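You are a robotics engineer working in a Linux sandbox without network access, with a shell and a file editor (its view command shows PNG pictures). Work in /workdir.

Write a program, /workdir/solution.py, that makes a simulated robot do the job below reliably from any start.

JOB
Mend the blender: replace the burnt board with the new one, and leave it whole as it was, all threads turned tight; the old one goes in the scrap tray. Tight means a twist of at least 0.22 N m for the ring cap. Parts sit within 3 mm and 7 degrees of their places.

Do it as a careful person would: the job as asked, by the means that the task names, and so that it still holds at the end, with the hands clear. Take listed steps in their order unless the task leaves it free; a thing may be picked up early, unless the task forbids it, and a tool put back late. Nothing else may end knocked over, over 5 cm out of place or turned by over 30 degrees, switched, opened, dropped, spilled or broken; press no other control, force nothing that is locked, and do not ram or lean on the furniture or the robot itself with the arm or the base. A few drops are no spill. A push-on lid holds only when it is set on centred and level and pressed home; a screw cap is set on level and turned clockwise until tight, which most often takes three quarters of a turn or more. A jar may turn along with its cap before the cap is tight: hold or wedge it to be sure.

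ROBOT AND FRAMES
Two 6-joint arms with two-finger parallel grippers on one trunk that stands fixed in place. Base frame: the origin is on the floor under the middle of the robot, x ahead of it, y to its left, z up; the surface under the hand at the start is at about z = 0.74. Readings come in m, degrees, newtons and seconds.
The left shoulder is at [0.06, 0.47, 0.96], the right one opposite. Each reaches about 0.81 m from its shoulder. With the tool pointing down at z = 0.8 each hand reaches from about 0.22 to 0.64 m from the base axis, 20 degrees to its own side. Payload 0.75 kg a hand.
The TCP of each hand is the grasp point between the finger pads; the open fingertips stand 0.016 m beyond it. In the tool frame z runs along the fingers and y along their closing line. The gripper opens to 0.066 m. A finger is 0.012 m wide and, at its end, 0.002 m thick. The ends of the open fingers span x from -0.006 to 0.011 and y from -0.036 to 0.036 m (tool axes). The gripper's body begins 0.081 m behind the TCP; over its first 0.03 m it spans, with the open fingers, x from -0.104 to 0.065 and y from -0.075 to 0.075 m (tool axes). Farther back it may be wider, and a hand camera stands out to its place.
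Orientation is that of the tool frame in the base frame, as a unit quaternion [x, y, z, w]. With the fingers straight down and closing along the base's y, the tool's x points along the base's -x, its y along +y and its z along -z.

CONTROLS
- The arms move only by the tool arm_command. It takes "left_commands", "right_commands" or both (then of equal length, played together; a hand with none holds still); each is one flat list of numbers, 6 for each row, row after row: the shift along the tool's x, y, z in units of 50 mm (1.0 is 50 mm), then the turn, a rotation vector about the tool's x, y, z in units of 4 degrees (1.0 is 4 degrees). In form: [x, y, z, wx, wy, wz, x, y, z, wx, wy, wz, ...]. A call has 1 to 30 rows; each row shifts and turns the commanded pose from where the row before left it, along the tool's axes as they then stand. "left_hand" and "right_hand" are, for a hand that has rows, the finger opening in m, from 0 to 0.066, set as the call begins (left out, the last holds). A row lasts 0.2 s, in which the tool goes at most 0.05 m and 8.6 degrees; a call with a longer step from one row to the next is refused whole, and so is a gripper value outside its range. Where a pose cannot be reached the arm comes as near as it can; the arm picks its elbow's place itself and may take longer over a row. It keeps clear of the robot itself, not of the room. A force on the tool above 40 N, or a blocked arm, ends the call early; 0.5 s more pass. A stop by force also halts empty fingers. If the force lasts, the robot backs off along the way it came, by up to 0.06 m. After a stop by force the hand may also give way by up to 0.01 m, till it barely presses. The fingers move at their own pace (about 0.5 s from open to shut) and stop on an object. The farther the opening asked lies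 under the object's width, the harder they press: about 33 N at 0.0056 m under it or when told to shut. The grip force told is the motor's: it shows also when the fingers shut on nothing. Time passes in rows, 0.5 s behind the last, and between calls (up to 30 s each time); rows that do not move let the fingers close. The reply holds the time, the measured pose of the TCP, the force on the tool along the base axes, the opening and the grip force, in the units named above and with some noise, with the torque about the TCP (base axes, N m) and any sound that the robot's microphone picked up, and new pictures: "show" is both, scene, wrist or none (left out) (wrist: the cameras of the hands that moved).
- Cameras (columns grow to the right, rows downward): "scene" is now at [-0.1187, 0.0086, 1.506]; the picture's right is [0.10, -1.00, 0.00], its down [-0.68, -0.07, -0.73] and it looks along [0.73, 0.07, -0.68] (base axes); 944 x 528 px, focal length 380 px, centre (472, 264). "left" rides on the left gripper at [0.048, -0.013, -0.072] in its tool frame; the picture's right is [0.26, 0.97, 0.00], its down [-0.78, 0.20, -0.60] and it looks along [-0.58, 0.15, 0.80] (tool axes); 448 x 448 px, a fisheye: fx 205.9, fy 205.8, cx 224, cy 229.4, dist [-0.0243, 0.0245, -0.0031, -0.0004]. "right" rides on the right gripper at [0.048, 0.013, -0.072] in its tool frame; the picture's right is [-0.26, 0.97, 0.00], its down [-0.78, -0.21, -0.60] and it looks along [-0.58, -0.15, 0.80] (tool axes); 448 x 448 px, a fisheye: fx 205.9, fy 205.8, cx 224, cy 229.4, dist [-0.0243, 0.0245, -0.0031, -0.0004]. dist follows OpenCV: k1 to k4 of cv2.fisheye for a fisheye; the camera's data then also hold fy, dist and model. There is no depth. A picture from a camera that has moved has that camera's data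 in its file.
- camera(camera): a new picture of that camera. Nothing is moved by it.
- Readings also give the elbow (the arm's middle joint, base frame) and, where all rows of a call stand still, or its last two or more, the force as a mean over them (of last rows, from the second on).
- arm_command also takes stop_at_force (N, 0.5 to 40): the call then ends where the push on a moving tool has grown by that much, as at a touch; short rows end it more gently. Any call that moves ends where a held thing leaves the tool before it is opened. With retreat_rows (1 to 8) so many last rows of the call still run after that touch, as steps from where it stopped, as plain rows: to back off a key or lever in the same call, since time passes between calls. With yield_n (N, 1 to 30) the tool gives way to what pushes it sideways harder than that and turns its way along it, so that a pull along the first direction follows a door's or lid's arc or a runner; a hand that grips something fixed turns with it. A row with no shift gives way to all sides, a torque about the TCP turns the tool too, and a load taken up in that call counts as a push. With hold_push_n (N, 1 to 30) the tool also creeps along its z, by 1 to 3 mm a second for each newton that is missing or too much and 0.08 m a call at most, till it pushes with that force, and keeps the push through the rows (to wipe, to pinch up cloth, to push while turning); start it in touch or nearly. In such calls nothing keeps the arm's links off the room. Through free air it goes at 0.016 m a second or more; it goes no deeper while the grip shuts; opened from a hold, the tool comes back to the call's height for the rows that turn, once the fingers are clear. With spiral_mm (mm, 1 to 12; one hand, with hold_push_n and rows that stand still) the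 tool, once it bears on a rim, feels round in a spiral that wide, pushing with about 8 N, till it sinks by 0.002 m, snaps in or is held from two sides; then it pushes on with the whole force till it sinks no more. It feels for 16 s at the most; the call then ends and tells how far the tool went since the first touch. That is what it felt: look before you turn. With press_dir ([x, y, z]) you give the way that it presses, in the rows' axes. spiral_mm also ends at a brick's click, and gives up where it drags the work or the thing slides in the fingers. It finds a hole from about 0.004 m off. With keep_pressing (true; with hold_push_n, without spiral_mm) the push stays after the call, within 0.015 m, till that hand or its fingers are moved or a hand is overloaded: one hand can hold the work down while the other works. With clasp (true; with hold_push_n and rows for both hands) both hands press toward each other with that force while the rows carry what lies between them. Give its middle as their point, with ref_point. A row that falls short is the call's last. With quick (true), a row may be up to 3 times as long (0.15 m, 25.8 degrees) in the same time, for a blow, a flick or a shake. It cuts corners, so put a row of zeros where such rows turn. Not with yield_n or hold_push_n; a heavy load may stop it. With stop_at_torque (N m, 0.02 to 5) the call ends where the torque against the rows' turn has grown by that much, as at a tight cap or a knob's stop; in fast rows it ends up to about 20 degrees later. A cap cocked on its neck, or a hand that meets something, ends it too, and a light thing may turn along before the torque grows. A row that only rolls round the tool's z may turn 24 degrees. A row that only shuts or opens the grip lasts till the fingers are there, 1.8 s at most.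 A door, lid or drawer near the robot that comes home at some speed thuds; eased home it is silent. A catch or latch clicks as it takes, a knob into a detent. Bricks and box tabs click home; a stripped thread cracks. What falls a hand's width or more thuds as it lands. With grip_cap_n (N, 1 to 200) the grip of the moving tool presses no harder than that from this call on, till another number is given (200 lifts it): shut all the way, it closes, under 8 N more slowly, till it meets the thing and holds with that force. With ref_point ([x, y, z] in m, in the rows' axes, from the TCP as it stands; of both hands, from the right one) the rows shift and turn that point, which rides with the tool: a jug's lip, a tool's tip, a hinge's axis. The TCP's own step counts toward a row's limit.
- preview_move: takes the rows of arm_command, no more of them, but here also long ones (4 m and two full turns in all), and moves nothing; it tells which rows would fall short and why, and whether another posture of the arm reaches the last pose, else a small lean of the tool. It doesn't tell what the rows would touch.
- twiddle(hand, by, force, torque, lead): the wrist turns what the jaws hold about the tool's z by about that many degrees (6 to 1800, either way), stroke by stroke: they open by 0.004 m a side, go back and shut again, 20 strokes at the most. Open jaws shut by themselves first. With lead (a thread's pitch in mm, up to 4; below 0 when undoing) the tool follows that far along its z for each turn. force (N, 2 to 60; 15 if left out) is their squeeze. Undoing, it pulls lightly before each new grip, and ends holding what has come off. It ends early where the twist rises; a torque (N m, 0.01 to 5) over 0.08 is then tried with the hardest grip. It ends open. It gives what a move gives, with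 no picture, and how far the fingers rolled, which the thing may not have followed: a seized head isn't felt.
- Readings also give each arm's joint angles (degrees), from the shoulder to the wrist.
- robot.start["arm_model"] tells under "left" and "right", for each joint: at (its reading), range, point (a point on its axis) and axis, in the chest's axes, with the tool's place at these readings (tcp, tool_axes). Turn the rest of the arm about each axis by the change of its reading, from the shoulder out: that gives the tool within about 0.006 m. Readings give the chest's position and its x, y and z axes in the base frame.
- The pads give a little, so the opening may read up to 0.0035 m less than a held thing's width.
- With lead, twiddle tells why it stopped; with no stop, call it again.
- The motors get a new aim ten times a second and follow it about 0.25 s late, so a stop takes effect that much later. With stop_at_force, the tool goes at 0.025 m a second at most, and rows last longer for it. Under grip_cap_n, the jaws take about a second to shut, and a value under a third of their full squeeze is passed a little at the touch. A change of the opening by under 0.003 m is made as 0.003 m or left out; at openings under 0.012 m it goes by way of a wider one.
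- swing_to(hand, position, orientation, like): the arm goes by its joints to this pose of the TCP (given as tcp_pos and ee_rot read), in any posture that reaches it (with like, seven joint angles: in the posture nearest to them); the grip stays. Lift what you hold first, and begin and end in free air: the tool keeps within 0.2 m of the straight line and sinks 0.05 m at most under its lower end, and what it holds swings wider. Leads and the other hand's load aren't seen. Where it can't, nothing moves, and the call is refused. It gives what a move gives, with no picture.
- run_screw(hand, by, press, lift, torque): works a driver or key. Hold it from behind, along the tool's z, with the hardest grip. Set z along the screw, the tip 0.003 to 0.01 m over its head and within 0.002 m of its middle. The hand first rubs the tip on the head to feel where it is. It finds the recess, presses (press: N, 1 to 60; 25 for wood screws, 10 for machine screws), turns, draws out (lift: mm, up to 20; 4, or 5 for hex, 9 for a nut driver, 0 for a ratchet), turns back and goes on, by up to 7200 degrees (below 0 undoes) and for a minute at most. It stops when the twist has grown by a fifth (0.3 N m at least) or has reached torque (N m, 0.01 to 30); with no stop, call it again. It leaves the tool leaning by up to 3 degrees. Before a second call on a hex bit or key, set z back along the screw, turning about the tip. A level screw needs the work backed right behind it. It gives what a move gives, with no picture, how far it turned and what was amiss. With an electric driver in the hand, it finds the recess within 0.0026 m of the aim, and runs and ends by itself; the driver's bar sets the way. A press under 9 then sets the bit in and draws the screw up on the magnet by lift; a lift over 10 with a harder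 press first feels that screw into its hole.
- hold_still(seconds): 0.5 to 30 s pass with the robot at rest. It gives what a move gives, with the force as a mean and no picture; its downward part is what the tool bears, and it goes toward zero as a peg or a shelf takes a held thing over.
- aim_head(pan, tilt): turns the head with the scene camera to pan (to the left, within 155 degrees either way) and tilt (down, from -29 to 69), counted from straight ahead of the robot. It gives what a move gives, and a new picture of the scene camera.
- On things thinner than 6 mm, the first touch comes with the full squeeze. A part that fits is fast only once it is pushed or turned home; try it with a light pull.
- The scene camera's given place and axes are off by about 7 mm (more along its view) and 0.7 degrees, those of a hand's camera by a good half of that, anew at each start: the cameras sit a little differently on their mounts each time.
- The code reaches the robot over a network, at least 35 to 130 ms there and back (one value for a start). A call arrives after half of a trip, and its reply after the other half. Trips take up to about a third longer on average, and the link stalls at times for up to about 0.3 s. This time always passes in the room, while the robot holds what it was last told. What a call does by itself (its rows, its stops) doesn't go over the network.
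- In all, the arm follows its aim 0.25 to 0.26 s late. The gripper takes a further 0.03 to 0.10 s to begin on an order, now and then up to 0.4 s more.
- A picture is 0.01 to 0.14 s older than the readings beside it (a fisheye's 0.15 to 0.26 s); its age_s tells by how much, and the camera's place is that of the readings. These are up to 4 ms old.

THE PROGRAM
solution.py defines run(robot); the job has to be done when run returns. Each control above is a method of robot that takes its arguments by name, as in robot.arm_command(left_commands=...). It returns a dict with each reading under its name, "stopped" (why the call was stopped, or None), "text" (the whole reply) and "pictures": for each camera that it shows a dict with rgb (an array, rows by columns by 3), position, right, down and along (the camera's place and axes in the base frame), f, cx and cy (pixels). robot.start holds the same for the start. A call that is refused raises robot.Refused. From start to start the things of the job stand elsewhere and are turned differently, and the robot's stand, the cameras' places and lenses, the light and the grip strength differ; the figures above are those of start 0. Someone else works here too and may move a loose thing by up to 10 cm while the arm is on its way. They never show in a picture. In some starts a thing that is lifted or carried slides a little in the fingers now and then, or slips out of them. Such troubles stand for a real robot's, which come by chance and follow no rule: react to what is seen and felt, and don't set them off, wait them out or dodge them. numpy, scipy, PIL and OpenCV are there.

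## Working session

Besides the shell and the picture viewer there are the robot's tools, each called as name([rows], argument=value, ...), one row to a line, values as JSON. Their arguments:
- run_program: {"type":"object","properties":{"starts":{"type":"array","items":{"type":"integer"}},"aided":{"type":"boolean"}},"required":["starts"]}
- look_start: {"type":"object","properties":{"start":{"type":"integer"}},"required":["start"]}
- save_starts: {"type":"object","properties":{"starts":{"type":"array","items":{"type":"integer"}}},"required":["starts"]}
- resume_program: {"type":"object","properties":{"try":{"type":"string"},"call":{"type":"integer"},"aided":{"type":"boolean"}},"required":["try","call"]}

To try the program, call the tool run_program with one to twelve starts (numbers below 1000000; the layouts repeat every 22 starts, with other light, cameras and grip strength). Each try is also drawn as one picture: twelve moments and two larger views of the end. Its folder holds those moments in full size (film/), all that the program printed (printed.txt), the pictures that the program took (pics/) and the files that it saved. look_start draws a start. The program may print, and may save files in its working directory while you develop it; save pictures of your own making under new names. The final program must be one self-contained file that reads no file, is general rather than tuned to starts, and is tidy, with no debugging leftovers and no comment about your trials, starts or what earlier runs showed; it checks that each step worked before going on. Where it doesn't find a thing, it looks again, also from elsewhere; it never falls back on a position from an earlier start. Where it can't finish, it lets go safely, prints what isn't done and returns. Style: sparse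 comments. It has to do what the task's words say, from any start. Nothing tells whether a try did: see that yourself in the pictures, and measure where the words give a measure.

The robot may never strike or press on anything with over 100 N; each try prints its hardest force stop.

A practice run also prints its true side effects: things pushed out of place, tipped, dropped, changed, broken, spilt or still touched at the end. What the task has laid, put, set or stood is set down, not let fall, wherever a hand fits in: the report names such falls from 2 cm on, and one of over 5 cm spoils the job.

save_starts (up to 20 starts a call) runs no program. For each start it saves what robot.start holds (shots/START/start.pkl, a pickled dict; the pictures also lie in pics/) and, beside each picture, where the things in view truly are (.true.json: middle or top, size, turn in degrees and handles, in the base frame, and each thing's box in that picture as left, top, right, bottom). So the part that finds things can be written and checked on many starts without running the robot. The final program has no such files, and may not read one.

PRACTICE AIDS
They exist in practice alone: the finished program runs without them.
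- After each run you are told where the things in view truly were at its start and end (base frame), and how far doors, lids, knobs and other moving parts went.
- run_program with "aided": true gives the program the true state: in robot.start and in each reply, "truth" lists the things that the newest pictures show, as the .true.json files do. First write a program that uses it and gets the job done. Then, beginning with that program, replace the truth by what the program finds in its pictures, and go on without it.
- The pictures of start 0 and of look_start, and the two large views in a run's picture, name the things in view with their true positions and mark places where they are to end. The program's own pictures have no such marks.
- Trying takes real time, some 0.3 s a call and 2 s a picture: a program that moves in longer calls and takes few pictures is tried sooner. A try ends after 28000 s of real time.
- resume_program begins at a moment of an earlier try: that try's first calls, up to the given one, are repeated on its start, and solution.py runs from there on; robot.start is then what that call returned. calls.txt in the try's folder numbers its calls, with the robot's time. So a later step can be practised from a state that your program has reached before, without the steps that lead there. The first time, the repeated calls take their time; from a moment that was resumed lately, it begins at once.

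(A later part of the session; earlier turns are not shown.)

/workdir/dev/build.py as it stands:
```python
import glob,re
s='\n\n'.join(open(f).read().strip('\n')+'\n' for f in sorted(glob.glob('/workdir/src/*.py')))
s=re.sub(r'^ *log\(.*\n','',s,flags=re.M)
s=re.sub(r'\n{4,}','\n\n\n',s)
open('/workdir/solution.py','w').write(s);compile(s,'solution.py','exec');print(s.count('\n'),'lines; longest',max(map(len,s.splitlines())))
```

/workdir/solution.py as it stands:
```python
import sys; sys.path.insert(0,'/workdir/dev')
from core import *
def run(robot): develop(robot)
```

run_program(starts=[176,177,178,179,180,181,183,184,186,188,192,193], aided=true)

```text
start 176: the program ran to its end; ended at 2005 s after 1007 calls; force stops 0; side effects: none; picture: runs/081_start176/film.png
truly, at the start (base frame, m): new board middle [0.519, -0.025, 0.744], turned 36.0 degrees; handle shell middle [0.42, 0.07, 0.903], turned -90.0 degrees; ring cap middle [0.42, 0.07, 0.947], turned -90.0 degrees; top knob middle [0.42, 0.07, 0.96], turned -90.0 degrees; scrap tray top [0.46, -0.23, 0.744], turned -90.0 degrees; blender body middle [0.42, 0.07, 0.854], turned -90.0 degrees; board block middle [0.48, 0.27, 0.748], turned -90.0 degrees; scrap tray middle [0.46, -0.23, 0.757], turned -90.0 degrees
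truly, at the end (base frame, m): handle shell middle [0.42, 0.07, 0.903], turned -88.0 degrees; ring cap middle [0.42, 0.07, 0.947], turned 71.0 degrees; top knob middle [0.42, 0.07, 0.96], turned -90.0 degrees; burnt board middle [0.462, -0.229, 0.749], turned 121.0 degrees; scrap tray top [0.46, -0.23, 0.744], turned -90.0 degrees
DONE 2004.8 1007 100

start 177: the program ran to its end; ended at 2152 s after 1081 calls; force stops 0; side effects: none; picture: runs/081_start177/film.png
truly, at the start (base frame, m): new board middle [0.456, -0.015, 0.744], turned -156.0 degrees; handle shell middle [0.47, 0.12, 0.903], turned -90.0 degrees; ring cap middle [0.47, 0.12, 0.947], turned -90.0 degrees; top knob middle [0.47, 0.12, 0.96], turned -90.0 degrees; scrap tray top [0.51, -0.18, 0.744], turned -90.0 degrees; blender body middle [0.47, 0.12, 0.854], turned -90.0 degrees; scrap tray middle [0.51, -0.18, 0.757], turned -90.0 degrees; board block middle [0.53, 0.32, 0.748], turned -90.0 degrees
truly, at the end (base frame, m): handle shell middle [0.47, 0.121, 0.903], turned -96.0 degrees; ring cap middle [0.47, 0.12, 0.947], turned 15.0 degrees; top knob middle [0.47, 0.12, 0.96], turned -91.0 degrees; burnt board middle [0.512, -0.179, 0.749], turned 123.0 degrees; scrap tray top [0.51, -0.18, 0.744], turned -90.0 degrees; board block middle [0.53, 0.32, 0.748], turned -91.0 degrees
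stand_board: the new board is not where it was
DONE 2152.1 1081 108

start 178: the program ran to its end; ended at 2116 s after 1053 calls; force stops 0; side effects: none; picture: runs/081_start178/film.png
truly, at the start (base frame, m): new board middle [0.625, 0.343, 0.744], turned 22.0 degrees; handle shell middle [0.47, 0.17, 0.903], turned -90.0 degrees; ring cap middle [0.47, 0.17, 0.947], turned -90.0 degrees; top knob middle [0.47, 0.17, 0.96], turned -90.0 degrees; scrap tray top [0.51, -0.13, 0.744], turned -90.0 degrees; blender body middle [0.47, 0.17, 0.854], turned -90.0 degrees; board block middle [0.53, 0.37, 0.748], turned -90.0 degrees; scrap tray middle [0.51, -0.13, 0.757], turned -90.0 degrees
truly, at the end (base frame, m): handle shell middle [0.47, 0.17, 0.903], turned -92.0 degrees; ring cap middle [0.47, 0.17, 0.947], turned 52.0 degrees; top knob middle [0.47, 0.17, 0.96], turned -90.0 degrees; burnt board middle [0.515, -0.132, 0.749], turned 175.0 degrees; scrap tray top [0.51, -0.13, 0.744], turned -90.0 degrees; board block middle [0.53, 0.37, 0.748], turned -90.0 degrees
fit_shell: the shell is not where it was
DONE 2116.4 1053 105

start 179: the program ran to its end; ended at 1911 s after 1013 calls; force stops 0; side effects: none; picture: runs/081_start179/film.png
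truly, at the start (base frame, m): new board middle [0.637, 0.375, 0.744], turned 8.0 degrees; handle shell middle [0.52, 0.17, 0.903], turned -90.0 degrees; ring cap middle [0.52, 0.17, 0.947], turned -90.0 degrees; top knob middle [0.52, 0.17, 0.96], turned -90.0 degrees; scrap tray top [0.56, -0.13, 0.744], turned -90.0 degrees; blender body middle [0.52, 0.17, 0.854], turned -90.0 degrees; board block middle [0.58, 0.37, 0.748], turned -90.0 degrees
truly, at the end (base frame, m): handle shell middle [0.52, 0.17, 0.903], turned -96.0 degrees; ring cap middle [0.52, 0.17, 0.947], turned 67.0 degrees; top knob middle [0.52, 0.17, 0.96], turned -89.0 degrees; burnt board middle [0.561, -0.129, 0.749], turned -115.0 degrees; scrap tray top [0.56, -0.13, 0.744], turned -90.0 degrees; board block middle [0.58, 0.37, 0.748], turned -92.0 degrees
DONE 1910.8 1013 101

start 180: the program ran to its end; ended at 1939 s after 1015 calls; force stops 0; side effects: none; picture: runs/081_start180/film.png
truly, at the start (base frame, m): new board middle [0.637, 0.351, 0.75], turned -114.0 degrees; handle shell middle [0.52, 0.17, 0.903], turned -90.0 degrees; ring cap middle [0.52, 0.17, 0.947], turned -90.0 degrees; top knob middle [0.52, 0.17, 0.96], turned -90.0 degrees; scrap tray top [0.56, -0.13, 0.744], turned -90.0 degrees; blender body middle [0.52, 0.17, 0.854], turned -90.0 degrees
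truly, at the end (base frame, m): handle shell middle [0.52, 0.17, 0.903], turned -94.0 degrees; ring cap middle [0.52, 0.17, 0.947], turned 9.0 degrees; top knob middle [0.52, 0.17, 0.96], turned -90.0 degrees; burnt board middle [0.561, -0.128, 0.749], turned -115.0 degrees; scrap tray top [0.56, -0.13, 0.744], turned -90.0 degrees
DONE 1939.3 1015 100

start 181: the program ran to its end; ended at 2025 s after 1015 calls; force stops 0; side effects: none; picture: runs/081_start181/film.png
truly, at the start (base frame, m): new board middle [0.654, 0.311, 0.744], turned 85.0 degrees; handle shell middle [0.47, 0.12, 0.903], turned -90.0 degrees; ring cap middle [0.47, 0.12, 0.947], turned -90.0 degrees; top knob middle [0.47, 0.12, 0.96], turned -90.0 degrees; scrap tray top [0.51, -0.18, 0.744], turned -90.0 degrees; blender body middle [0.47, 0.12, 0.854], turned -90.0 degrees; board block middle [0.53, 0.32, 0.748], turned -90.0 degrees; scrap tray middle [0.51, -0.18, 0.757], turned -90.0 degrees
truly, at the end (base frame, m): handle shell middle [0.47, 0.12, 0.903], turned -96.0 degrees; ring cap middle [0.47, 0.12, 0.947], turned 58.0 degrees; top knob middle [0.47, 0.12, 0.96], turned -90.0 degrees; burnt board middle [0.513, -0.178, 0.749], turned 123.0 degrees; scrap tray top [0.51, -0.18, 0.744], turned -90.0 degrees; board block middle [0.528, 0.32, 0.748], turned -91.0 degrees
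DONE 2025.4 1015 100

start 183: the program ran to its end; ended at 1929 s after 996 calls; force stops 0; side effects: none; picture: runs/081_start183/film.png
truly, at the start (base frame, m): new board middle [0.534, 0.157, 0.744], turned -180.0 degrees; handle shell middle [0.42, 0.12, 0.903], turned -90.0 degrees; ring cap middle [0.42, 0.12, 0.947], turned -90.0 degrees; top knob middle [0.42, 0.12, 0.96], turned -90.0 degrees; scrap tray top [0.46, -0.18, 0.744], turned -90.0 degrees; blender body middle [0.42, 0.12, 0.854], turned -90.0 degrees; board block middle [0.48, 0.32, 0.748], turned -90.0 degrees; scrap tray middle [0.46, -0.18, 0.757], turned -90.0 degrees
truly, at the end (base frame, m): handle shell middle [0.42, 0.119, 0.903], turned -88.0 degrees; ring cap middle [0.42, 0.12, 0.947], turned 64.0 degrees; top knob middle [0.42, 0.12, 0.96], turned -93.0 degrees; burnt board middle [0.462, -0.181, 0.749], turned 128.0 degrees; scrap tray top [0.46, -0.18, 0.744], turned -90.0 degrees; board block middle [0.48, 0.319, 0.748], turned -91.0 degrees
DONE 1928.7 996 98

start 184: the program ran to its end; ended at 2193 s after 1117 calls; force stops 0; side effects: none; picture: runs/081_start184/film.png
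truly, at the start (base frame, m): new board middle [0.441, 0.385, 0.744], turned 62.0 degrees; handle shell middle [0.52, 0.17, 0.903], turned -90.0 degrees; ring cap middle [0.52, 0.17, 0.947], turned -90.0 degrees; top knob middle [0.52, 0.17, 0.96], turned -90.0 degrees; scrap tray top [0.56, -0.13, 0.744], turned -90.0 degrees; blender body middle [0.52, 0.17, 0.854], turned -90.0 degrees; board block middle [0.58, 0.37, 0.748], turned -90.0 degrees
truly, at the end (base frame, m): handle shell middle [0.521, 0.17, 0.903], turned -95.0 degrees; ring cap middle [0.52, 0.17, 0.947], turned 55.0 degrees; top knob middle [0.52, 0.17, 0.96], turned -89.0 degrees; burnt board middle [0.562, -0.134, 0.749], turned -176.0 degrees; scrap tray top [0.56, -0.13, 0.744], turned -90.0 degrees
scrap_burnt: the right arm cannot reach [ 0.567 -0.157  0.761]
DONE 2193.3 1117 113

start 186: the program ran to its end; ended at 2067 s after 1033 calls; force stops 0; side effects: none; picture: runs/081_start186/film.png
truly, at the start (base frame, m): new board middle [0.354, 0.262, 0.744], turned -95.0 degrees; handle shell middle [0.47, 0.17, 0.903], turned -90.0 degrees; ring cap middle [0.47, 0.17, 0.947], turned -90.0 degrees; top knob middle [0.47, 0.17, 0.96], turned -90.0 degrees; scrap tray top [0.51, -0.13, 0.744], turned -90.0 degrees; blender body middle [0.47, 0.17, 0.854], turned -90.0 degrees; board block middle [0.53, 0.37, 0.748], turned -90.0 degrees
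truly, at the end (base frame, m): handle shell middle [0.471, 0.17, 0.903], turned -94.0 degrees; ring cap middle [0.47, 0.17, 0.947], turned 50.0 degrees; top knob middle [0.47, 0.17, 0.96], turned -90.0 degrees; burnt board middle [0.513, -0.133, 0.749], turned 175.0 degrees; scrap tray top [0.51, -0.13, 0.744], turned -90.0 degrees; board block middle [0.529, 0.37, 0.748], turned -91.0 degrees
DONE 2066.6 1033 101

start 188: the program ran to its end; ended at 1939 s after 979 calls; force stops 0; side effects: none; picture: runs/081_start188/film.png
truly, at the start (base frame, m): new board middle [0.395, 0.411, 0.744], turned 113.0 degrees; handle shell middle [0.42, 0.22, 0.903], turned -90.0 degrees; ring cap middle [0.42, 0.22, 0.947], turned -90.0 degrees; top knob middle [0.42, 0.22, 0.96], turned -90.0 degrees; scrap tray top [0.46, -0.08, 0.744], turned -90.0 degrees; blender body middle [0.42, 0.22, 0.854], turned -90.0 degrees
truly, at the end (base frame, m): handle shell middle [0.42, 0.22, 0.903], turned -89.0 degrees; ring cap middle [0.42, 0.22, 0.947], turned 70.0 degrees; top knob middle [0.42, 0.22, 0.96], turned -90.0 degrees; burnt board middle [0.462, -0.077, 0.749], turned 180.0 degrees; scrap tray top [0.46, -0.08, 0.744], turned -90.0 degrees; board block middle [0.481, 0.42, 0.748], turned -91.0 degrees; blender body middle [0.42, 0.22, 0.854], turned -91.0 degrees
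DONE 1938.6 979 97

start 192: the program ran to its end; ended at 2045 s after 1019 calls; force stops 0; side effects: none; picture: runs/081_start192/film.png
truly, at the start (base frame, m): new board middle [0.612, 0.379, 0.744], turned -126.0 degrees; handle shell middle [0.42, 0.17, 0.903], turned -90.0 degrees; ring cap middle [0.42, 0.17, 0.947], turned -90.0 degrees; top knob middle [0.42, 0.17, 0.96], turned -90.0 degrees; scrap tray top [0.46, -0.13, 0.744], turned -90.0 degrees; blender body middle [0.42, 0.17, 0.854], turned -90.0 degrees; board block middle [0.48, 0.37, 0.748], turned -90.0 degrees
truly, at the end (base frame, m): handle shell middle [0.42, 0.17, 0.903], turned -89.0 degrees; ring cap middle [0.42, 0.17, 0.947], turned 69.0 degrees; top knob middle [0.42, 0.17, 0.96], turned -90.0 degrees; burnt board middle [0.462, -0.129, 0.749], turned 132.0 degrees; scrap tray top [0.46, -0.13, 0.744], turned -90.0 degrees; board block middle [0.48, 0.37, 0.748], turned -90.0 degrees
scrap_burnt: right arm: stopped in row 9 (right hand): the held thing left the tool; the commanded pose is now the measured one
DONE 2044.6 1019 103

start 193: the program ran to its end; ended at 2052 s after 1047 calls; force stops 0; side effects: none; picture: runs/081_start193/film.png
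truly, at the start (base frame, m): new board middle [0.364, -0.015, 0.744], turned 169.0 degrees; handle shell middle [0.37, 0.12, 0.903], turned -90.0 degrees; ring cap middle [0.37, 0.12, 0.947], turned -90.0 degrees; top knob middle [0.37, 0.12, 0.96], turned -90.0 degrees; scrap tray top [0.41, -0.18, 0.744], turned -90.0 degrees; blender body middle [0.37, 0.12, 0.854], turned -90.0 degrees; board block middle [0.43, 0.32, 0.748], turned -90.0 degrees; scrap tray middle [0.41, -0.18, 0.757], turned -90.0 degrees
truly, at the end (base frame, m): handle shell middle [0.37, 0.12, 0.903], turned -91.0 degrees; ring cap middle [0.37, 0.12, 0.947], turned -6.0 degrees; top knob middle [0.37, 0.12, 0.96], turned -90.0 degrees; burnt board middle [0.412, -0.179, 0.749], turned 130.0 degrees; scrap tray top [0.41, -0.18, 0.744], turned -90.0 degrees; board block middle [0.43, 0.32, 0.748], turned -90.0 degrees
DONE 2051.9 1047 100
```

```bash
cd /workdir; python dev/build.py; md5sum solution.py; grep -n "truth\|open(\|log(" solution.py | head
```

```text
1770 lines; longest 120
3516e4e32a1e6ff2ada57e638645a387  solution.py
777:        shades = np.log([shot.sample(shot.project(face.reshape(18, 12, 3))) @ LIGHT + 5 for shot in shots])
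935:    hue = np.diff(np.log([shot.sample(u, cv2.blur(shot.image, (3, 3))) + 5 for shot, u in zip(shots, uv)]), axis=-1)
```

run_program(starts=[20,21,200,202,203,204,207,209,211,213,216,217])

```text
start 20: the program ran to its end; ended at 1982 s after 1017 calls; force stops 0; side effects: none; picture: runs/082_start20/film.png
truly, at the start (base frame, m): new board middle [0.279, 0.111, 0.744], turned 96.0 degrees; handle shell middle [0.37, 0.02, 0.903], turned -90.0 degrees; ring cap middle [0.37, 0.02, 0.947], turned -90.0 degrees; top knob middle [0.37, 0.02, 0.96], turned -90.0 degrees; scrap tray top [0.41, -0.28, 0.744], turned -90.0 degrees; blender body middle [0.37, 0.02, 0.854], turned -90.0 degrees; scrap tray middle [0.41, -0.28, 0.757], turned -90.0 degrees; board block middle [0.43, 0.22, 0.748], turned -90.0 degrees; leaflet middle [0.593, -0.269, 0.873], turned -88.0 degrees
truly, at the end (base frame, m): handle shell middle [0.37, 0.02, 0.903], turned -90.0 degrees; ring cap middle [0.37, 0.02, 0.947], turned 76.0 degrees; top knob middle [0.37, 0.02, 0.96], turned -90.0 degrees; burnt board middle [0.413, -0.279, 0.749], turned 119.0 degrees; scrap tray top [0.411, -0.281, 0.744], turned -90.0 degrees; scrap tray middle [0.411, -0.281, 0.757], turned -90.0 degrees

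start 21: the program ran to its end; ended at 1949 s after 1019 calls; force stops 0; side effects: none; picture: runs/082_start21/film.png
truly, at the start (base frame, m): new board middle [0.382, 0.251, 0.744], turned 35.0 degrees; handle shell middle [0.47, 0.07, 0.903], turned -90.0 degrees; ring cap middle [0.47, 0.07, 0.947], turned -90.0 degrees; top knob middle [0.47, 0.07, 0.96], turned -90.0 degrees; scrap tray top [0.51, -0.23, 0.744], turned -90.0 degrees; blender body middle [0.47, 0.07, 0.854], turned -90.0 degrees; board block middle [0.423, 0.279, 0.748], turned -71.0 degrees; scrap tray middle [0.51, -0.23, 0.757], turned -90.0 degrees
truly, at the end (base frame, m): handle shell middle [0.47, 0.07, 0.903], turned -92.0 degrees; ring cap middle [0.47, 0.07, 0.947], turned 54.0 degrees; top knob middle [0.47, 0.07, 0.96], turned -93.0 degrees; burnt board middle [0.516, -0.228, 0.749], turned 118.0 degrees; scrap tray top [0.51, -0.23, 0.744], turned -90.0 degrees; board block middle [0.423, 0.278, 0.748], turned -72.0 degrees

start 200: the program ran to its end; ended at 2457 s after 1270 calls; force stops 0; side effects: none; picture: runs/082_start200/film.png
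truly, at the start (base frame, m): new board middle [0.625, 0.343, 0.744], turned 22.0 degrees; handle shell middle [0.47, 0.17, 0.903], turned -90.0 degrees; ring cap middle [0.47, 0.17, 0.947], turned -90.0 degrees; top knob middle [0.47, 0.17, 0.96], turned -90.0 degrees; scrap tray top [0.51, -0.13, 0.744], turned -90.0 degrees; blender body middle [0.47, 0.17, 0.854], turned -90.0 degrees; board block middle [0.53, 0.37, 0.748], turned -90.0 degrees
truly, at the end (base frame, m): handle shell middle [0.47, 0.17, 0.903], turned -89.0 degrees; ring cap middle [0.47, 0.17, 0.947], turned 70.0 degrees; top knob middle [0.47, 0.17, 0.96], turned -90.0 degrees; burnt board middle [0.512, -0.127, 0.749], turned 172.0 degrees; scrap tray top [0.511, -0.13, 0.744], turned -90.0 degrees; board block middle [0.53, 0.37, 0.748], turned -91.0 degrees

start 202: the program ran to its end; ended at 2156 s after 1082 calls; force stops 0; side effects: none; picture: runs/082_start202/film.png
truly, at the start (base frame, m): new board middle [0.637, 0.351, 0.75], turned -114.0 degrees; handle shell middle [0.52, 0.17, 0.903], turned -90.0 degrees; ring cap middle [0.52, 0.17, 0.947], turned -90.0 degrees; top knob middle [0.52, 0.17, 0.96], turned -90.0 degrees; scrap tray top [0.56, -0.13, 0.744], turned -90.0 degrees; blender body middle [0.52, 0.17, 0.854], turned -90.0 degrees
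truly, at the end (base frame, m): handle shell middle [0.52, 0.171, 0.903], turned -96.0 degrees; ring cap middle [0.52, 0.17, 0.947], turned 69.0 degrees; top knob middle [0.52, 0.17, 0.96], turned -91.0 degrees; burnt board middle [0.563, -0.129, 0.749], turned -117.0 degrees; scrap tray top [0.561, -0.129, 0.744], turned -90.0 degrees
remove_knob: the fingers have not got the knob

start 203: the program ran to its end; ended at 2101 s after 1033 calls; force stops 0; side effects: none; picture: runs/082_start203/film.png
truly, at the start (base frame, m): new board middle [0.654, 0.311, 0.744], turned 85.0 degrees; handle shell middle [0.47, 0.12, 0.903], turned -90.0 degrees; ring cap middle [0.47, 0.12, 0.947], turned -90.0 degrees; top knob middle [0.47, 0.12, 0.96], turned -90.0 degrees; scrap tray top [0.51, -0.18, 0.744], turned -90.0 degrees; blender body middle [0.47, 0.12, 0.854], turned -90.0 degrees; scrap tray middle [0.51, -0.18, 0.757], turned -90.0 degrees; board block middle [0.53, 0.32, 0.748], turned -90.0 degrees
truly, at the end (base frame, m): handle shell middle [0.47, 0.12, 0.903], turned -88.0 degrees; ring cap middle [0.47, 0.12, 0.947], turned 33.0 degrees; top knob middle [0.47, 0.12, 0.96], turned -90.0 degrees; burnt board middle [0.514, -0.177, 0.749], turned 123.0 degrees; scrap tray top [0.51, -0.18, 0.744], turned -90.0 degrees; board block middle [0.528, 0.32, 0.748], turned -91.0 degrees

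start 204: the program ran to its end; ended at 2100 s after 1027 calls; force stops 0; side effects: none; picture: runs/082_start204/film.png
truly, at the start (base frame, m): new board middle [0.481, 0.225, 0.744], turned 4.0 degrees; handle shell middle [0.42, 0.12, 0.903], turned -90.0 degrees; ring cap middle [0.42, 0.12, 0.947], turned -90.0 degrees; top knob middle [0.42, 0.12, 0.96], turned -90.0 degrees; scrap tray top [0.46, -0.18, 0.744], turned -90.0 degrees; blender body middle [0.42, 0.12, 0.854], turned -90.0 degrees; scrap tray middle [0.46, -0.18, 0.757], turned -90.0 degrees; board block middle [0.48, 0.32, 0.748], turned -90.0 degrees
truly, at the end (base frame, m): handle shell middle [0.42, 0.12, 0.903], turned -88.0 degrees; ring cap middle [0.42, 0.12, 0.947], turned -2.0 degrees; top knob middle [0.42, 0.12, 0.96], turned -90.0 degrees; burnt board middle [0.464, -0.178, 0.749], turned 126.0 degrees; scrap tray top [0.46, -0.18, 0.744], turned -90.0 degrees; board block middle [0.48, 0.32, 0.748], turned -91.0 degrees

start 207: the program ran to its end; ended at 1963 s after 1038 calls; force stops 0; side effects: none; picture: runs/082_start207/film.png
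truly, at the start (base frame, m): new board middle [0.51, 0.174, 0.744], turned -121.0 degrees; handle shell middle [0.47, 0.07, 0.903], turned -90.0 degrees; ring cap middle [0.47, 0.07, 0.947], turned -90.0 degrees; top knob middle [0.47, 0.07, 0.96], turned -90.0 degrees; scrap tray top [0.51, -0.23, 0.744], turned -90.0 degrees; blender body middle [0.47, 0.07, 0.854], turned -90.0 degrees; scrap tray middle [0.51, -0.23, 0.757], turned -90.0 degrees
truly, at the end (base frame, m): handle shell middle [0.47, 0.07, 0.903], turned -96.0 degrees; ring cap middle [0.47, 0.07, 0.947], turned 57.0 degrees; top knob middle [0.47, 0.07, 0.96], turned -89.0 degrees; burnt board middle [0.512, -0.23, 0.749], turned 120.0 degrees; scrap tray top [0.51, -0.23, 0.744], turned -90.0 degrees

start 209: the program ran to its end; ended at 2001 s after 1040 calls; force stops 0; side effects: none; picture: runs/082_start209/film.png
truly, at the start (base frame, m): new board middle [0.391, 0.204, 0.744], turned 148.0 degrees; handle shell middle [0.47, 0.17, 0.903], turned -90.0 degrees; ring cap middle [0.47, 0.17, 0.947], turned -90.0 degrees; top knob middle [0.47, 0.17, 0.96], turned -90.0 degrees; scrap tray top [0.51, -0.13, 0.744], turned -90.0 degrees; blender body middle [0.47, 0.17, 0.854], turned -90.0 degrees; scrap tray middle [0.51, -0.13, 0.757], turned -90.0 degrees
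truly, at the end (base frame, m): handle shell middle [0.47, 0.17, 0.903], turned -90.0 degrees; ring cap middle [0.47, 0.17, 0.947], turned 10.0 degrees; top knob middle [0.47, 0.17, 0.96], turned -90.0 degrees; burnt board middle [0.511, -0.131, 0.749], turned 172.0 degrees; scrap tray top [0.51, -0.13, 0.744], turned -90.0 degrees; board block middle [0.529, 0.37, 0.748], turned -90.0 degrees

start 211: the program ran to its end; ended at 1990 s after 1023 calls; force stops 0; side effects: none; picture: runs/082_start211/film.png
truly, at the start (base frame, m): new board middle [0.515, 0.181, 0.744], turned -76.0 degrees; handle shell middle [0.42, 0.12, 0.903], turned -90.0 degrees; ring cap middle [0.42, 0.12, 0.947], turned -90.0 degrees; top knob middle [0.42, 0.12, 0.96], turned -90.0 degrees; scrap tray top [0.46, -0.18, 0.744], turned -90.0 degrees; blender body middle [0.42, 0.12, 0.854], turned -90.0 degrees; board block middle [0.48, 0.32, 0.748], turned -90.0 degrees; scrap tray middle [0.46, -0.18, 0.757], turned -90.0 degrees
truly, at the end (base frame, m): handle shell middle [0.42, 0.12, 0.903], turned -91.0 degrees; ring cap middle [0.42, 0.12, 0.947], turned 51.0 degrees; top knob middle [0.42, 0.12, 0.96], turned -90.0 degrees; burnt board middle [0.463, -0.18, 0.749], turned 128.0 degrees; scrap tray top [0.462, -0.182, 0.744], turned -90.0 degrees; board block middle [0.479, 0.32, 0.748], turned -91.0 degrees

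start 213: the program ran to its end; ended at 1971 s after 977 calls; force stops 0; side effects: none; picture: runs/082_start213/film.png
truly, at the start (base frame, m): new board middle [0.301, 0.239, 0.744], turned -10.0 degrees; handle shell middle [0.42, 0.12, 0.903], turned -90.0 degrees; ring cap middle [0.42, 0.12, 0.947], turned -90.0 degrees; top knob middle [0.42, 0.12, 0.96], turned -90.0 degrees; scrap tray top [0.46, -0.18, 0.744], turned -90.0 degrees; blender body middle [0.42, 0.12, 0.854], turned -90.0 degrees; scrap tray middle [0.46, -0.18, 0.757], turned -90.0 degrees
truly, at the end (base frame, m): handle shell middle [0.42, 0.12, 0.903], turned -92.0 degrees; ring cap middle [0.42, 0.12, 0.947], turned 50.0 degrees; top knob middle [0.42, 0.12, 0.96], turned -90.0 degrees; burnt board middle [0.463, -0.178, 0.749], turned 126.0 degrees; scrap tray top [0.46, -0.18, 0.744], turned -90.0 degrees; board block middle [0.48, 0.32, 0.748], turned -91.0 degrees

start 216: the program ran to its end; ended at 2034 s after 1003 calls; force stops 0; side effects: none; picture: runs/082_start216/film.png
truly, at the start (base frame, m): new board middle [0.576, 0.235, 0.744], turned -101.0 degrees; handle shell middle [0.47, 0.12, 0.903], turned -90.0 degrees; ring cap middle [0.47, 0.12, 0.947], turned -90.0 degrees; top knob middle [0.47, 0.12, 0.96], turned -90.0 degrees; scrap tray top [0.51, -0.18, 0.744], turned -90.0 degrees; blender body middle [0.47, 0.12, 0.854], turned -90.0 degrees; scrap tray middle [0.51, -0.18, 0.757], turned -90.0 degrees; board block middle [0.53, 0.32, 0.748], turned -90.0 degrees
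truly, at the end (base frame, m): handle shell middle [0.47, 0.12, 0.903], turned -93.0 degrees; ring cap middle [0.47, 0.12, 0.947], turned 65.0 degrees; top knob middle [0.47, 0.12, 0.96], turned -90.0 degrees; burnt board middle [0.512, -0.179, 0.749], turned 122.0 degrees; scrap tray top [0.51, -0.18, 0.744], turned -90.0 degrees; board block middle [0.529, 0.32, 0.748], turned -90.0 degrees

start 217: the program ran to its end; ended at 2284 s after 1085 calls; force stops 0; side effects: none; picture: runs/082_start217/film.png
truly, at the start (base frame, m): new board middle [0.471, 0.189, 0.744], turned 127.0 degrees; handle shell middle [0.47, 0.07, 0.903], turned -90.0 degrees; ring cap middle [0.47, 0.07, 0.947], turned -90.0 degrees; top knob middle [0.47, 0.07, 0.96], turned -90.0 degrees; scrap tray top [0.51, -0.23, 0.744], turned -90.0 degrees; blender body middle [0.47, 0.07, 0.854], turned -90.0 degrees; board block middle [0.53, 0.27, 0.748], turned -90.0 degrees; scrap tray middle [0.51, -0.23, 0.757], turned -90.0 degrees
truly, at the end (base frame, m): new board middle [0.459, 0.069, 0.899], turned -87.0 degrees; handle shell middle [0.457, 0.368, 0.777], turned -58.0 degrees; ring cap middle [0.519, 0.548, 0.746], turned 137.0 degrees; top knob middle [0.492, 0.458, 0.746], turned -49.0 degrees; burnt board middle [0.394, -0.076, 0.745], turned 8.0 degrees; scrap tray top [0.51, -0.229, 0.744], turned -90.0 degrees
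fit_board: the new board is not in the slot
fit_board: the new board is not to be found
fit_board: the fingers have not got the new board
fit_board: the fingers do not get down beside the new board
fit_board: the fingers have not got the new board
Not done: fit board, fit shell, fit ring, fit knob, rest
```

```bash
cd /workdir; ls runs/082_start217 runs/082_start217/pics | head -20; ls runs/082_start217/pics | wc -l; ls runs/082_start217/pics | grep png | tr '\n' ' '; cat dev/m.py; sed -n 1,200p dev/core.py
```

```text
runs/082_start217:
calls.txt
film
film.png
pics
printed.txt
solution.py

runs/082_start217/pics:
000_left.json
000_left.png
000_right.json
000_right.png
000_scene.json
000_scene.png
008_left.json
008_left.png
014_left.json
014_left.png
019_left.json
334
000_left.png 000_right.png 000_scene.png 008_left.png 014_left.png 019_left.png 024_left.png 030_left.png 035_left.png 040_left.png 046_left.png 052_left.png 057_left.png 062_left.png 068_left.png 076_right.png 082_right.png 087_right.png 092_right.png 098_right.png 1000_left.png 1004_left.png 1009_left.png 1013_left.png 1018_left.png 103_right.png 1045_left.png 1049_left.png 1055_right.png 1059_right.png 1067_left.png 1070_left.png 1076_left.png 108_right.png 1097_left.png 1101_left.png 1107_right.png 1111_right.png 1119_left.png 1122_left.png 1128_left.png 114_right.png 118_right.png 123_right.png 127_right.png 133_right.png 142_left.png 147_left.png 152_left.png 157_left.png 164_left.png 181_left.png 183_left.png 200_left.png 205_left.png 215_right.png 225_left.png 237_left.png 245_left.png 267_left.png 271_left.png 277_left.png 386_left.png 390_left.png 394_left.png 410_left.png 414_left.png 420_left.png 434_left.png 449_left.png 452_left.png 457_left.png 472_left.png 489_right.png 493_right.png 499_right.png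 503_right.png 509_right.png 524_right.png 537_right.png 541_right.png 548_left.png 552_left.png 556_left.png 559_left.png 564_left.png 575_left.png 581_left.png 593_left.png 607_left.png 612_left.png 617_left.png 621_left.png 625_left.png 629_left.png 636_left.png 641_left.png 645_left.png 649_left.png 653_left.png 657_left.png 662_left.png 666_left.png 671_left.png 676_left.png 681_left.png 686_left.png 692_right.png 697_right.png 702_right.png 706_right.png 710_right.png 714_right.png 719_right.png 723_right.png 727_right.png 732_right.png 738_right.png 743_right.png 750_right.png 753_right.png 757_right.png 761_right.png 766_right.png 771_right.png 776_right.png 780_right.png 794_left.png 798_left.png 803_left.png 808_left.png 812_left.png 816_left.png 822_left.png 826_left.png 830_left.png 834_left.png 838_left.png 843_left.png 848_left.png 852_left.png 857_left.png 861_left.png 865_left.png 870_left.png 874_left.png 880_right.png 884_right.png 888_right.png 893_right.png 897_right.png 902_right.png 906_right.png 910_right.png 915_right.png 919_right.png 923_right.png 928_right.png 932_right.png 939_left.png 943_left.png 949_right.png 953_right.png 958_right.png 961_right.png 966_right.png 980_right.png import sys,pickle,glob,cv2,numpy as np
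fs=[f for p in sys.argv[2:] for f in sorted(glob.glob(p))]
ims=[]
for f in fs:
    d=pickle.load(open(f,'rb'));im=d['pic']['rgb'][...,::-1].copy()
    im=cv2.resize(im,(448,448));cv2.putText(im,f.split('/')[-1][:26],(3,14),0,.45,(0,255,255));ims.append(im)
n=int(sys.argv[1])
while len(ims)%n: ims.append(ims[0]*0)
cv2.imwrite('/tmp/a.png',np.vstack([np.hstack(ims[i:i+n]) for i in range(0,len(ims),n)]))
import os,glob,pickle,sys,time,traceback,functools
for f in sorted(glob.glob('/workdir/src/*.py')): exec(compile(open(f).read(),f,'exec'))
np.set_printoptions(precision=4, suppress=True, linewidth=200)
VERB=[0];COUNT=[0];TAG=[''];LOG=[None];DEPTH=[0];JOB=[None]
def log(*a):
    if LOG[0]: print('  '*DEPTH[0]+' '.join(str(x) for x in a),file=LOG[0],flush=True)
def mm(v): return '('+' '.join('%.1f'%(x*1e3) for x in np.ravel(v))+')'
def ang(R): return '[yaw %.1f z %s]'%(bearing(R[:,0]) if abs(R[2,0])<.7 else bearing(R[:,2]),np.degrees(np.arcsin(R[2].clip(-1,1))).round(1))
TRUE={'knob':'top knob','shell':'handle shell','open body':'blender body','blender':'blender body'}
def truth(r,name):
    for t in r.get('truth') or []:
        if t['name']==TRUE.get(name,name) and 'centre' in t: return t
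def tr(thing):
    t=truth(JOB[0].left.readings,thing.name)
    return '' if not t else 'TRUE %s yaw %s tilt %s z %s'%(t['centre'],t['yaw'],t['tilt'],t['foot_top_z'])
def say(thing): return thing.name+(' ?' if thing.p is None else ' '+mm(thing.p)+ang(thing.R))+' '+tr(thing)
def dump(shot,readings,tag):
    a=shot.arm;j=JOB[0]
    d=dict(pic=shot.lens,cam=a.side if a else 'scene',tag=tag,truth=readings.get('truth'),read={k:v for k,v in readings.items() if k not in('pictures','text','truth')},cal=a and (a.offset.copy(),a.shift.copy(),a.eye),
           things=j and {t.name:(t.p,t.R,t.grasp if t.arm else None) for t in j.things})
    pickle.dump(d,open(f'p{COUNT[0]:03d}_{d["cam"]}_{tag}.pkl','wb'));shot.name=COUNT[0];COUNT[0]+=1
_look=Arm.look
def look(self):
    s=_look(self);f=sys._getframe(1)
    while f.f_code.co_name in('wrapper','look'): f=f.f_back
    t=f.f_locals.get('thing') or f.f_locals.get('part');dump(s,self.readings,f.f_code.co_name.strip('<>').replace('_','')+('-'+t.name.split()[0] if t else ''));log('pic',s.name);return s
Arm.look=look
def traced(cls,name,before=None,after=None):
    g=getattr(cls,name)
    def wrapper(self,*a,**k):
        if before: log(name,before(self,*a,**k))
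        DEPTH[0]+=bool(before)
        try: r=g(self,*a,**k)
        finally: DEPTH[0]-=bool(before)
        if after: log(name,'->',after(self,r,*a,**k))
        return r
    wrapper.__name__=name;setattr(cls,name,wrapper)
def instrument():
    F=lambda s:'F %s Tz %.2f'%(s.read('wrist_force'),s.read('wrist_torque')[2])
    traced(Arm,'line',after=lambda s,r,p,*a,**k:s.side[0]+' '+mm(p)+' err '+mm(r)+' '+F(s)+(' lag %s'%(np.degrees(s.joints()-s.command).round(2)) if VERB[0] else ''))
    traced(Arm,'lower',lambda s,p,*a,**k:mm(p),lambda s,r,*a,**k:mm(r))
    traced(Arm,'grip',after=lambda s,r,*a,**k:'%s %s %.4f %sN'%(s.side[0],a,r,s.read('grip_force')))
    traced(Arm,'travel',after=lambda s,r,p,*a,**k:s.side[0]+' '+mm(p)+' err '+mm(s.pose()[0]-p)+' q '+str(np.degrees(s.joints()).round()))
    traced(Job,'wind',after=lambda s,r,g,a,b,*x,**k:tr(s.ring)[25:40]+tr(s.shell)[25:40]+'%d %d off %s '%(a,b,mm(s.left.pose()[0]+s.left.pose()[1]@PAD-s.ring.p-g[0]))+F(s.left)+' T6 %.2f'%(s.left.read('wrist_torque')@s.left.pose()[1][:,2])+' lag6 %.1f w %.4f'%(np.degrees(s.left.joints()-s.left.command)[5],s.left.read('grip_width')))
    for n in 'inspect glance take close_on'.split():
        if hasattr(Job,n): traced(Job,n,lambda s,a,t,*x,**k:say(t),lambda s,r,a,t,*x,**k:'%s %s'%(r,say(t)))
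    for n in 'find check_hold put seat pull_off let_go'.split():
        if hasattr(Job,n): traced(Job,n,lambda s,t,*x,**k:t.name+(' grasp '+mm(t.grasp[0]) if t.arm else ''),lambda s,r,t,*x,**k:'%s %s'%('' if isinstance(r,Shot) else r,say(t))+(' grasp '+mm(t.grasp[0]) if t.arm else ''))
    for n in('refine','search','calibrate'):
        def w(*a,_g=globals()[n],_n=n,**k):
            r=_g(*a,**k)
            if _n=='refine': log('refine %.2f'%r[0],'moved',mm(r[1]-a[2]),np.degrees(rotvec(a[3].T@r[2])).round(1))
            elif _n=='search': log('search',[('%.2f'%x[0],mm(x[1]),round(bearing(x[2][:,0]))) for x in r])
            else: log('calibrate',np.degrees(a[0].offset).round(1),mm(a[0].shift),mm(a[0].eye[0]),len(r))
            return r
        globals()[n]=w
class Proxy:
    def __init__(s,robot,n=0): s.robot,s.n,s.start,s.Refused=robot,n,robot.start,robot.Refused
    def __getattr__(s,k):
        def f(**kw):
            try: r=getattr(s.robot,k)(**kw);s.n+=1
            except s.Refused as e: s.n+=1;log('!! refused',k,str(e)[:200]);raise
            for l in r['text'].splitlines():
                if l.split(':')[0] not in r or l.startswith('heard'): log('!!',l[:300])
            if r.get('stopped'): log('!! stopped',r['stopped'])
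            return r
        return f
def checkpoint(job,robot,name):
    keep=job.close_ups;job.close_ups=[]
    for a in job.arms: a.robot=None
    r=job.left.readings;pics=r.pop('pictures',None)
    pickle.dump((robot.n,job),open(f'ck_{name}.pkl','wb'));log('== CHECKPOINT',name,'call',robot.n,'t',r['t'],'real %.0f'%(time.time()-T0),'cpu %.0f'%time.process_time())
    job.close_ups=keep;r['pictures']=pics
    for a in job.arms: a.robot=robot
T0=time.time()
def develop(robot,resume=None,until=None,extra=None,begin=None,prepare=None):
    LOG[0]=open('log.txt','w');instrument();robot=Proxy(robot);first=None
    if robot.start['t']>1 and not resume:
        best=[]
        for f in glob.glob('/workdir/runs/*/log.txt'):
            for l in open(f):
                if 'CHECKPOINT' in l: w=l.split();best.append((abs(float(w[6])-robot.start['t']),f.split('/')[-2],w[2]))
        def gap(b):
            r=pickle.load(open('/workdir/runs/%s/ck_%s.pkl'%b[1:],'rb'))[1].left.readings
            return b[0]*.001+sum(norm(np.subtract(r[k],robot.start[k])) for k in('left_tcp_pos','right_tcp_pos'))
        resume=min(sorted(best)[:6],key=gap)[1:];print('resuming',resume)
    if resume:
        robot.n,job=pickle.load(open('/workdir/runs/%s/ck_%s.pkl'%resume,'rb'));first=resume[1];job.left.readings.update(robot.start)
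        for a in job.arms: a.robot=robot
        fresh=Job(type('R',(),dict(start=pickle.load(open('/workdir/shots/0/start.pkl','rb')))))
        for a,b in zip(job.things,fresh.things):
            a.__class__=b.__class__;a.outline,a.rough,a.solid=b.outline,b.rough,b.solid
            for k in("looks","outlines","diameter","depth"):
                if hasattr(b,k): setattr(a,k,getattr(b,k))
            for k,v in b.__dict__.items(): a.__dict__.setdefault(k,v)
        for k,v in fresh.__dict__.items(): job.__dict__.setdefault(k,v)
    else: job=Job(robot)
    JOB[0]=job;steps=job.steps();names=[s.__name__ for s in steps];first=begin or first
    if prepare: prepare(job,robot)
    try:
        for step in steps[names.index(first) if first else 0:]:
            checkpoint(job,robot,step.__name__)
            if step.__name__==until: break
            if not job.persist(step): raise Trouble('given up')
        if extra: extra(job,robot)
        print('DONE',job.left.readings['t'],robot.n,COUNT[0])
    except Exception as e:
        log(traceback.format_exc());print('FAILED in',step.__name__,repr(e)[:200]);job.left.look()
def loadshots(pats,arms=None,cal=False):
    """shots from saved pictures; arms are shared per side"""
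    arms={} if arms is None else arms;out=[]
    for pat in [pats] if isinstance(pats,str) else pats:
        for f in sorted(glob.glob(pat)):
            d=pickle.load(open(f,'rb'));h=d['cam'];a=None
            if h!='scene':
                r=dict(d['read'],pictures={h:d['pic']})
                if h not in arms: arms[h]=Arm(None,r,h)
                a=arms[h];a.readings=r
                if cal: a.offset,a.shift,a.eye=d['cal']
            s=Shot(d['pic'],a);s.truth=d['truth'];s.name=f;s.things=d.get('things');out.append(s)
    return out
def rect(shot,p,R,w,h,step=.0001):
    G=np.stack(np.meshgrid(np.arange(-w/2,w/2,step),np.arange(h/2,-h/2,-step),[0]),-1)[:,:,0]
    im=cv2.remap(shot.lens['rgb'][...,::-1].copy(),np.float32(shot.project(G@R.T+p)),None,cv2.INTER_CUBIC)
    for k in np.arange(-int(w/.01),int(w/.01)+1)*.005:
        X=int((k+w/2)/step);cv2.line(im,(X,0),(X,8),(0,255,255));cv2.putText(im,'%d'%round(k*1e3),(X-8,20),0,.35,(0,255,255))
    for k in np.arange(-int(h/.01),int(h/.01)+1)*.005:
        Y=int((h/2-k)/step);cv2.line(im,(0,Y),(8,Y),(0,255,255));cv2.putText(im,'%d'%round(k*1e3),(10,Y+4),0,.35,(0,255,255))
    return im
def over(shot,outline,p,R,size=120,px=400,text=''):
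    uv=shot.project(placed(outline,p,R)[:,:3]);c=np.median(uv,0);size=max(size,int(np.ptp(uv,axis=0).max()*1.25));size=min(size,440);sc=px/size
    M=np.array([[sc,0,px/2-sc*c[0]],[0,sc,px/2-sc*c[1]]]);im=cv2.warpAffine(shot.lens['rgb'][...,::-1].copy(),M,(px,px),flags=cv2.INTER_CUBIC)
    for u,ok in zip(uv@M[:,:2].T+M[:,2],shot.shows(uv)): cv2.circle(im,tuple(np.int32(np.clip(u,-999,999)*16)),20,(255,0,255) if ok else (255,255,0),-1,cv2.LINE_AA,4)
    cv2.putText(im,text,(3,14),0,.45,(0,255,255));return im
```

View /workdir/runs/082_start217/film.png

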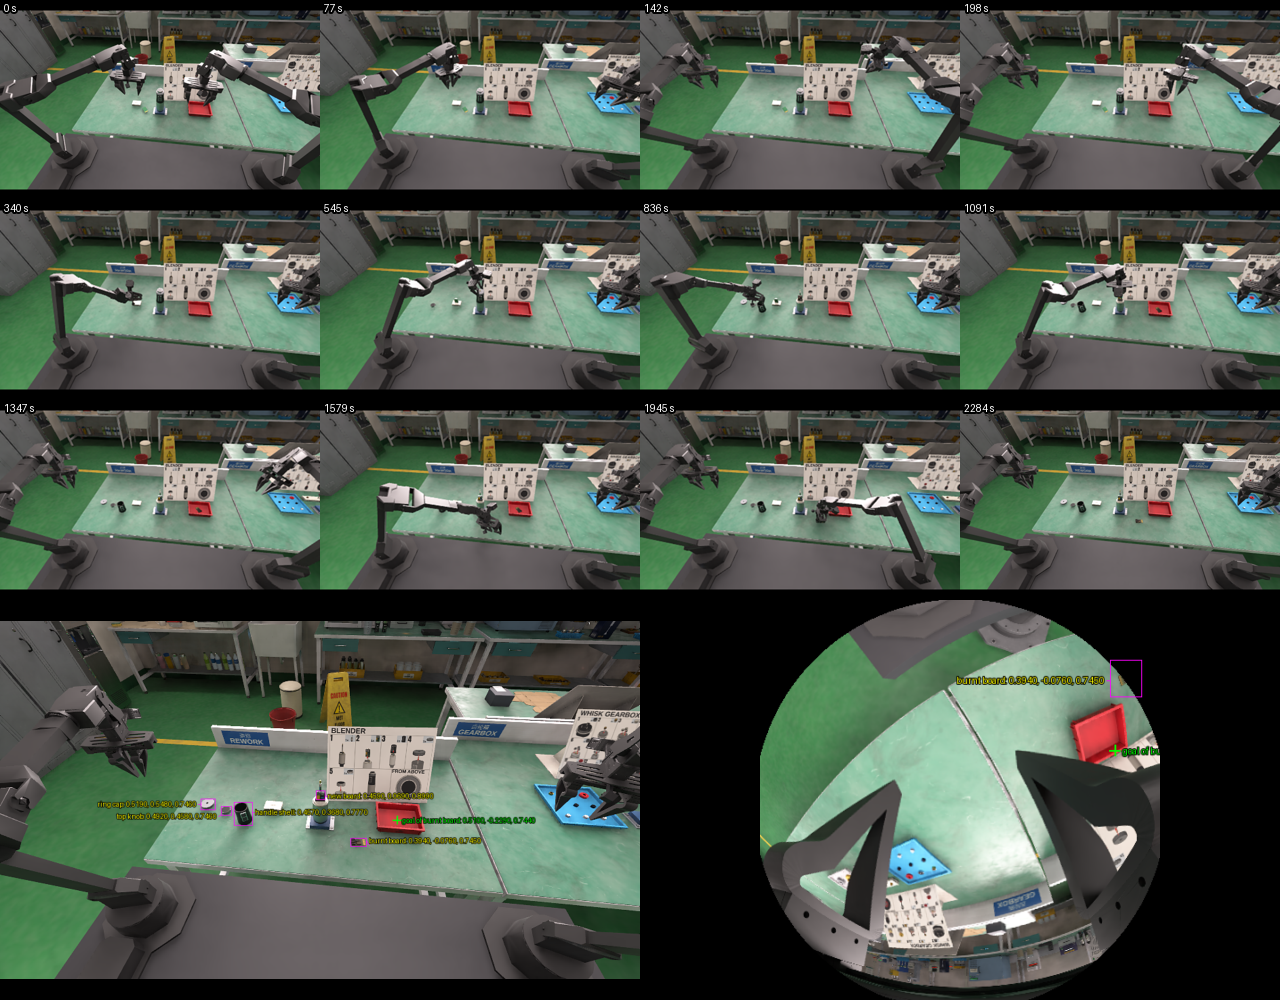

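```bash
cd /workdir; python - <<'E'
import cv2,numpy as np
ims=[cv2.imread(f'runs/082_start217/pics/{n}_left.png') for n in (593,607)]
cv2.imwrite('/tmp/a.png',np.hstack([cv2.resize(i[60:400,54:394],(680,680),interpolation=cv2.INTER_CUBIC) for i in ims]))
E
grep -n "pic" runs/081_start176/log.txt | sed -n 1,3p; ls runs/081_start176/*fitboard*; ls runs/*/*fitboard* | wc -l
```

```text
4:pic 0
7:pic 1
10:pic 2
runs/081_start176/p072_left_fitboard.pkl
78
```

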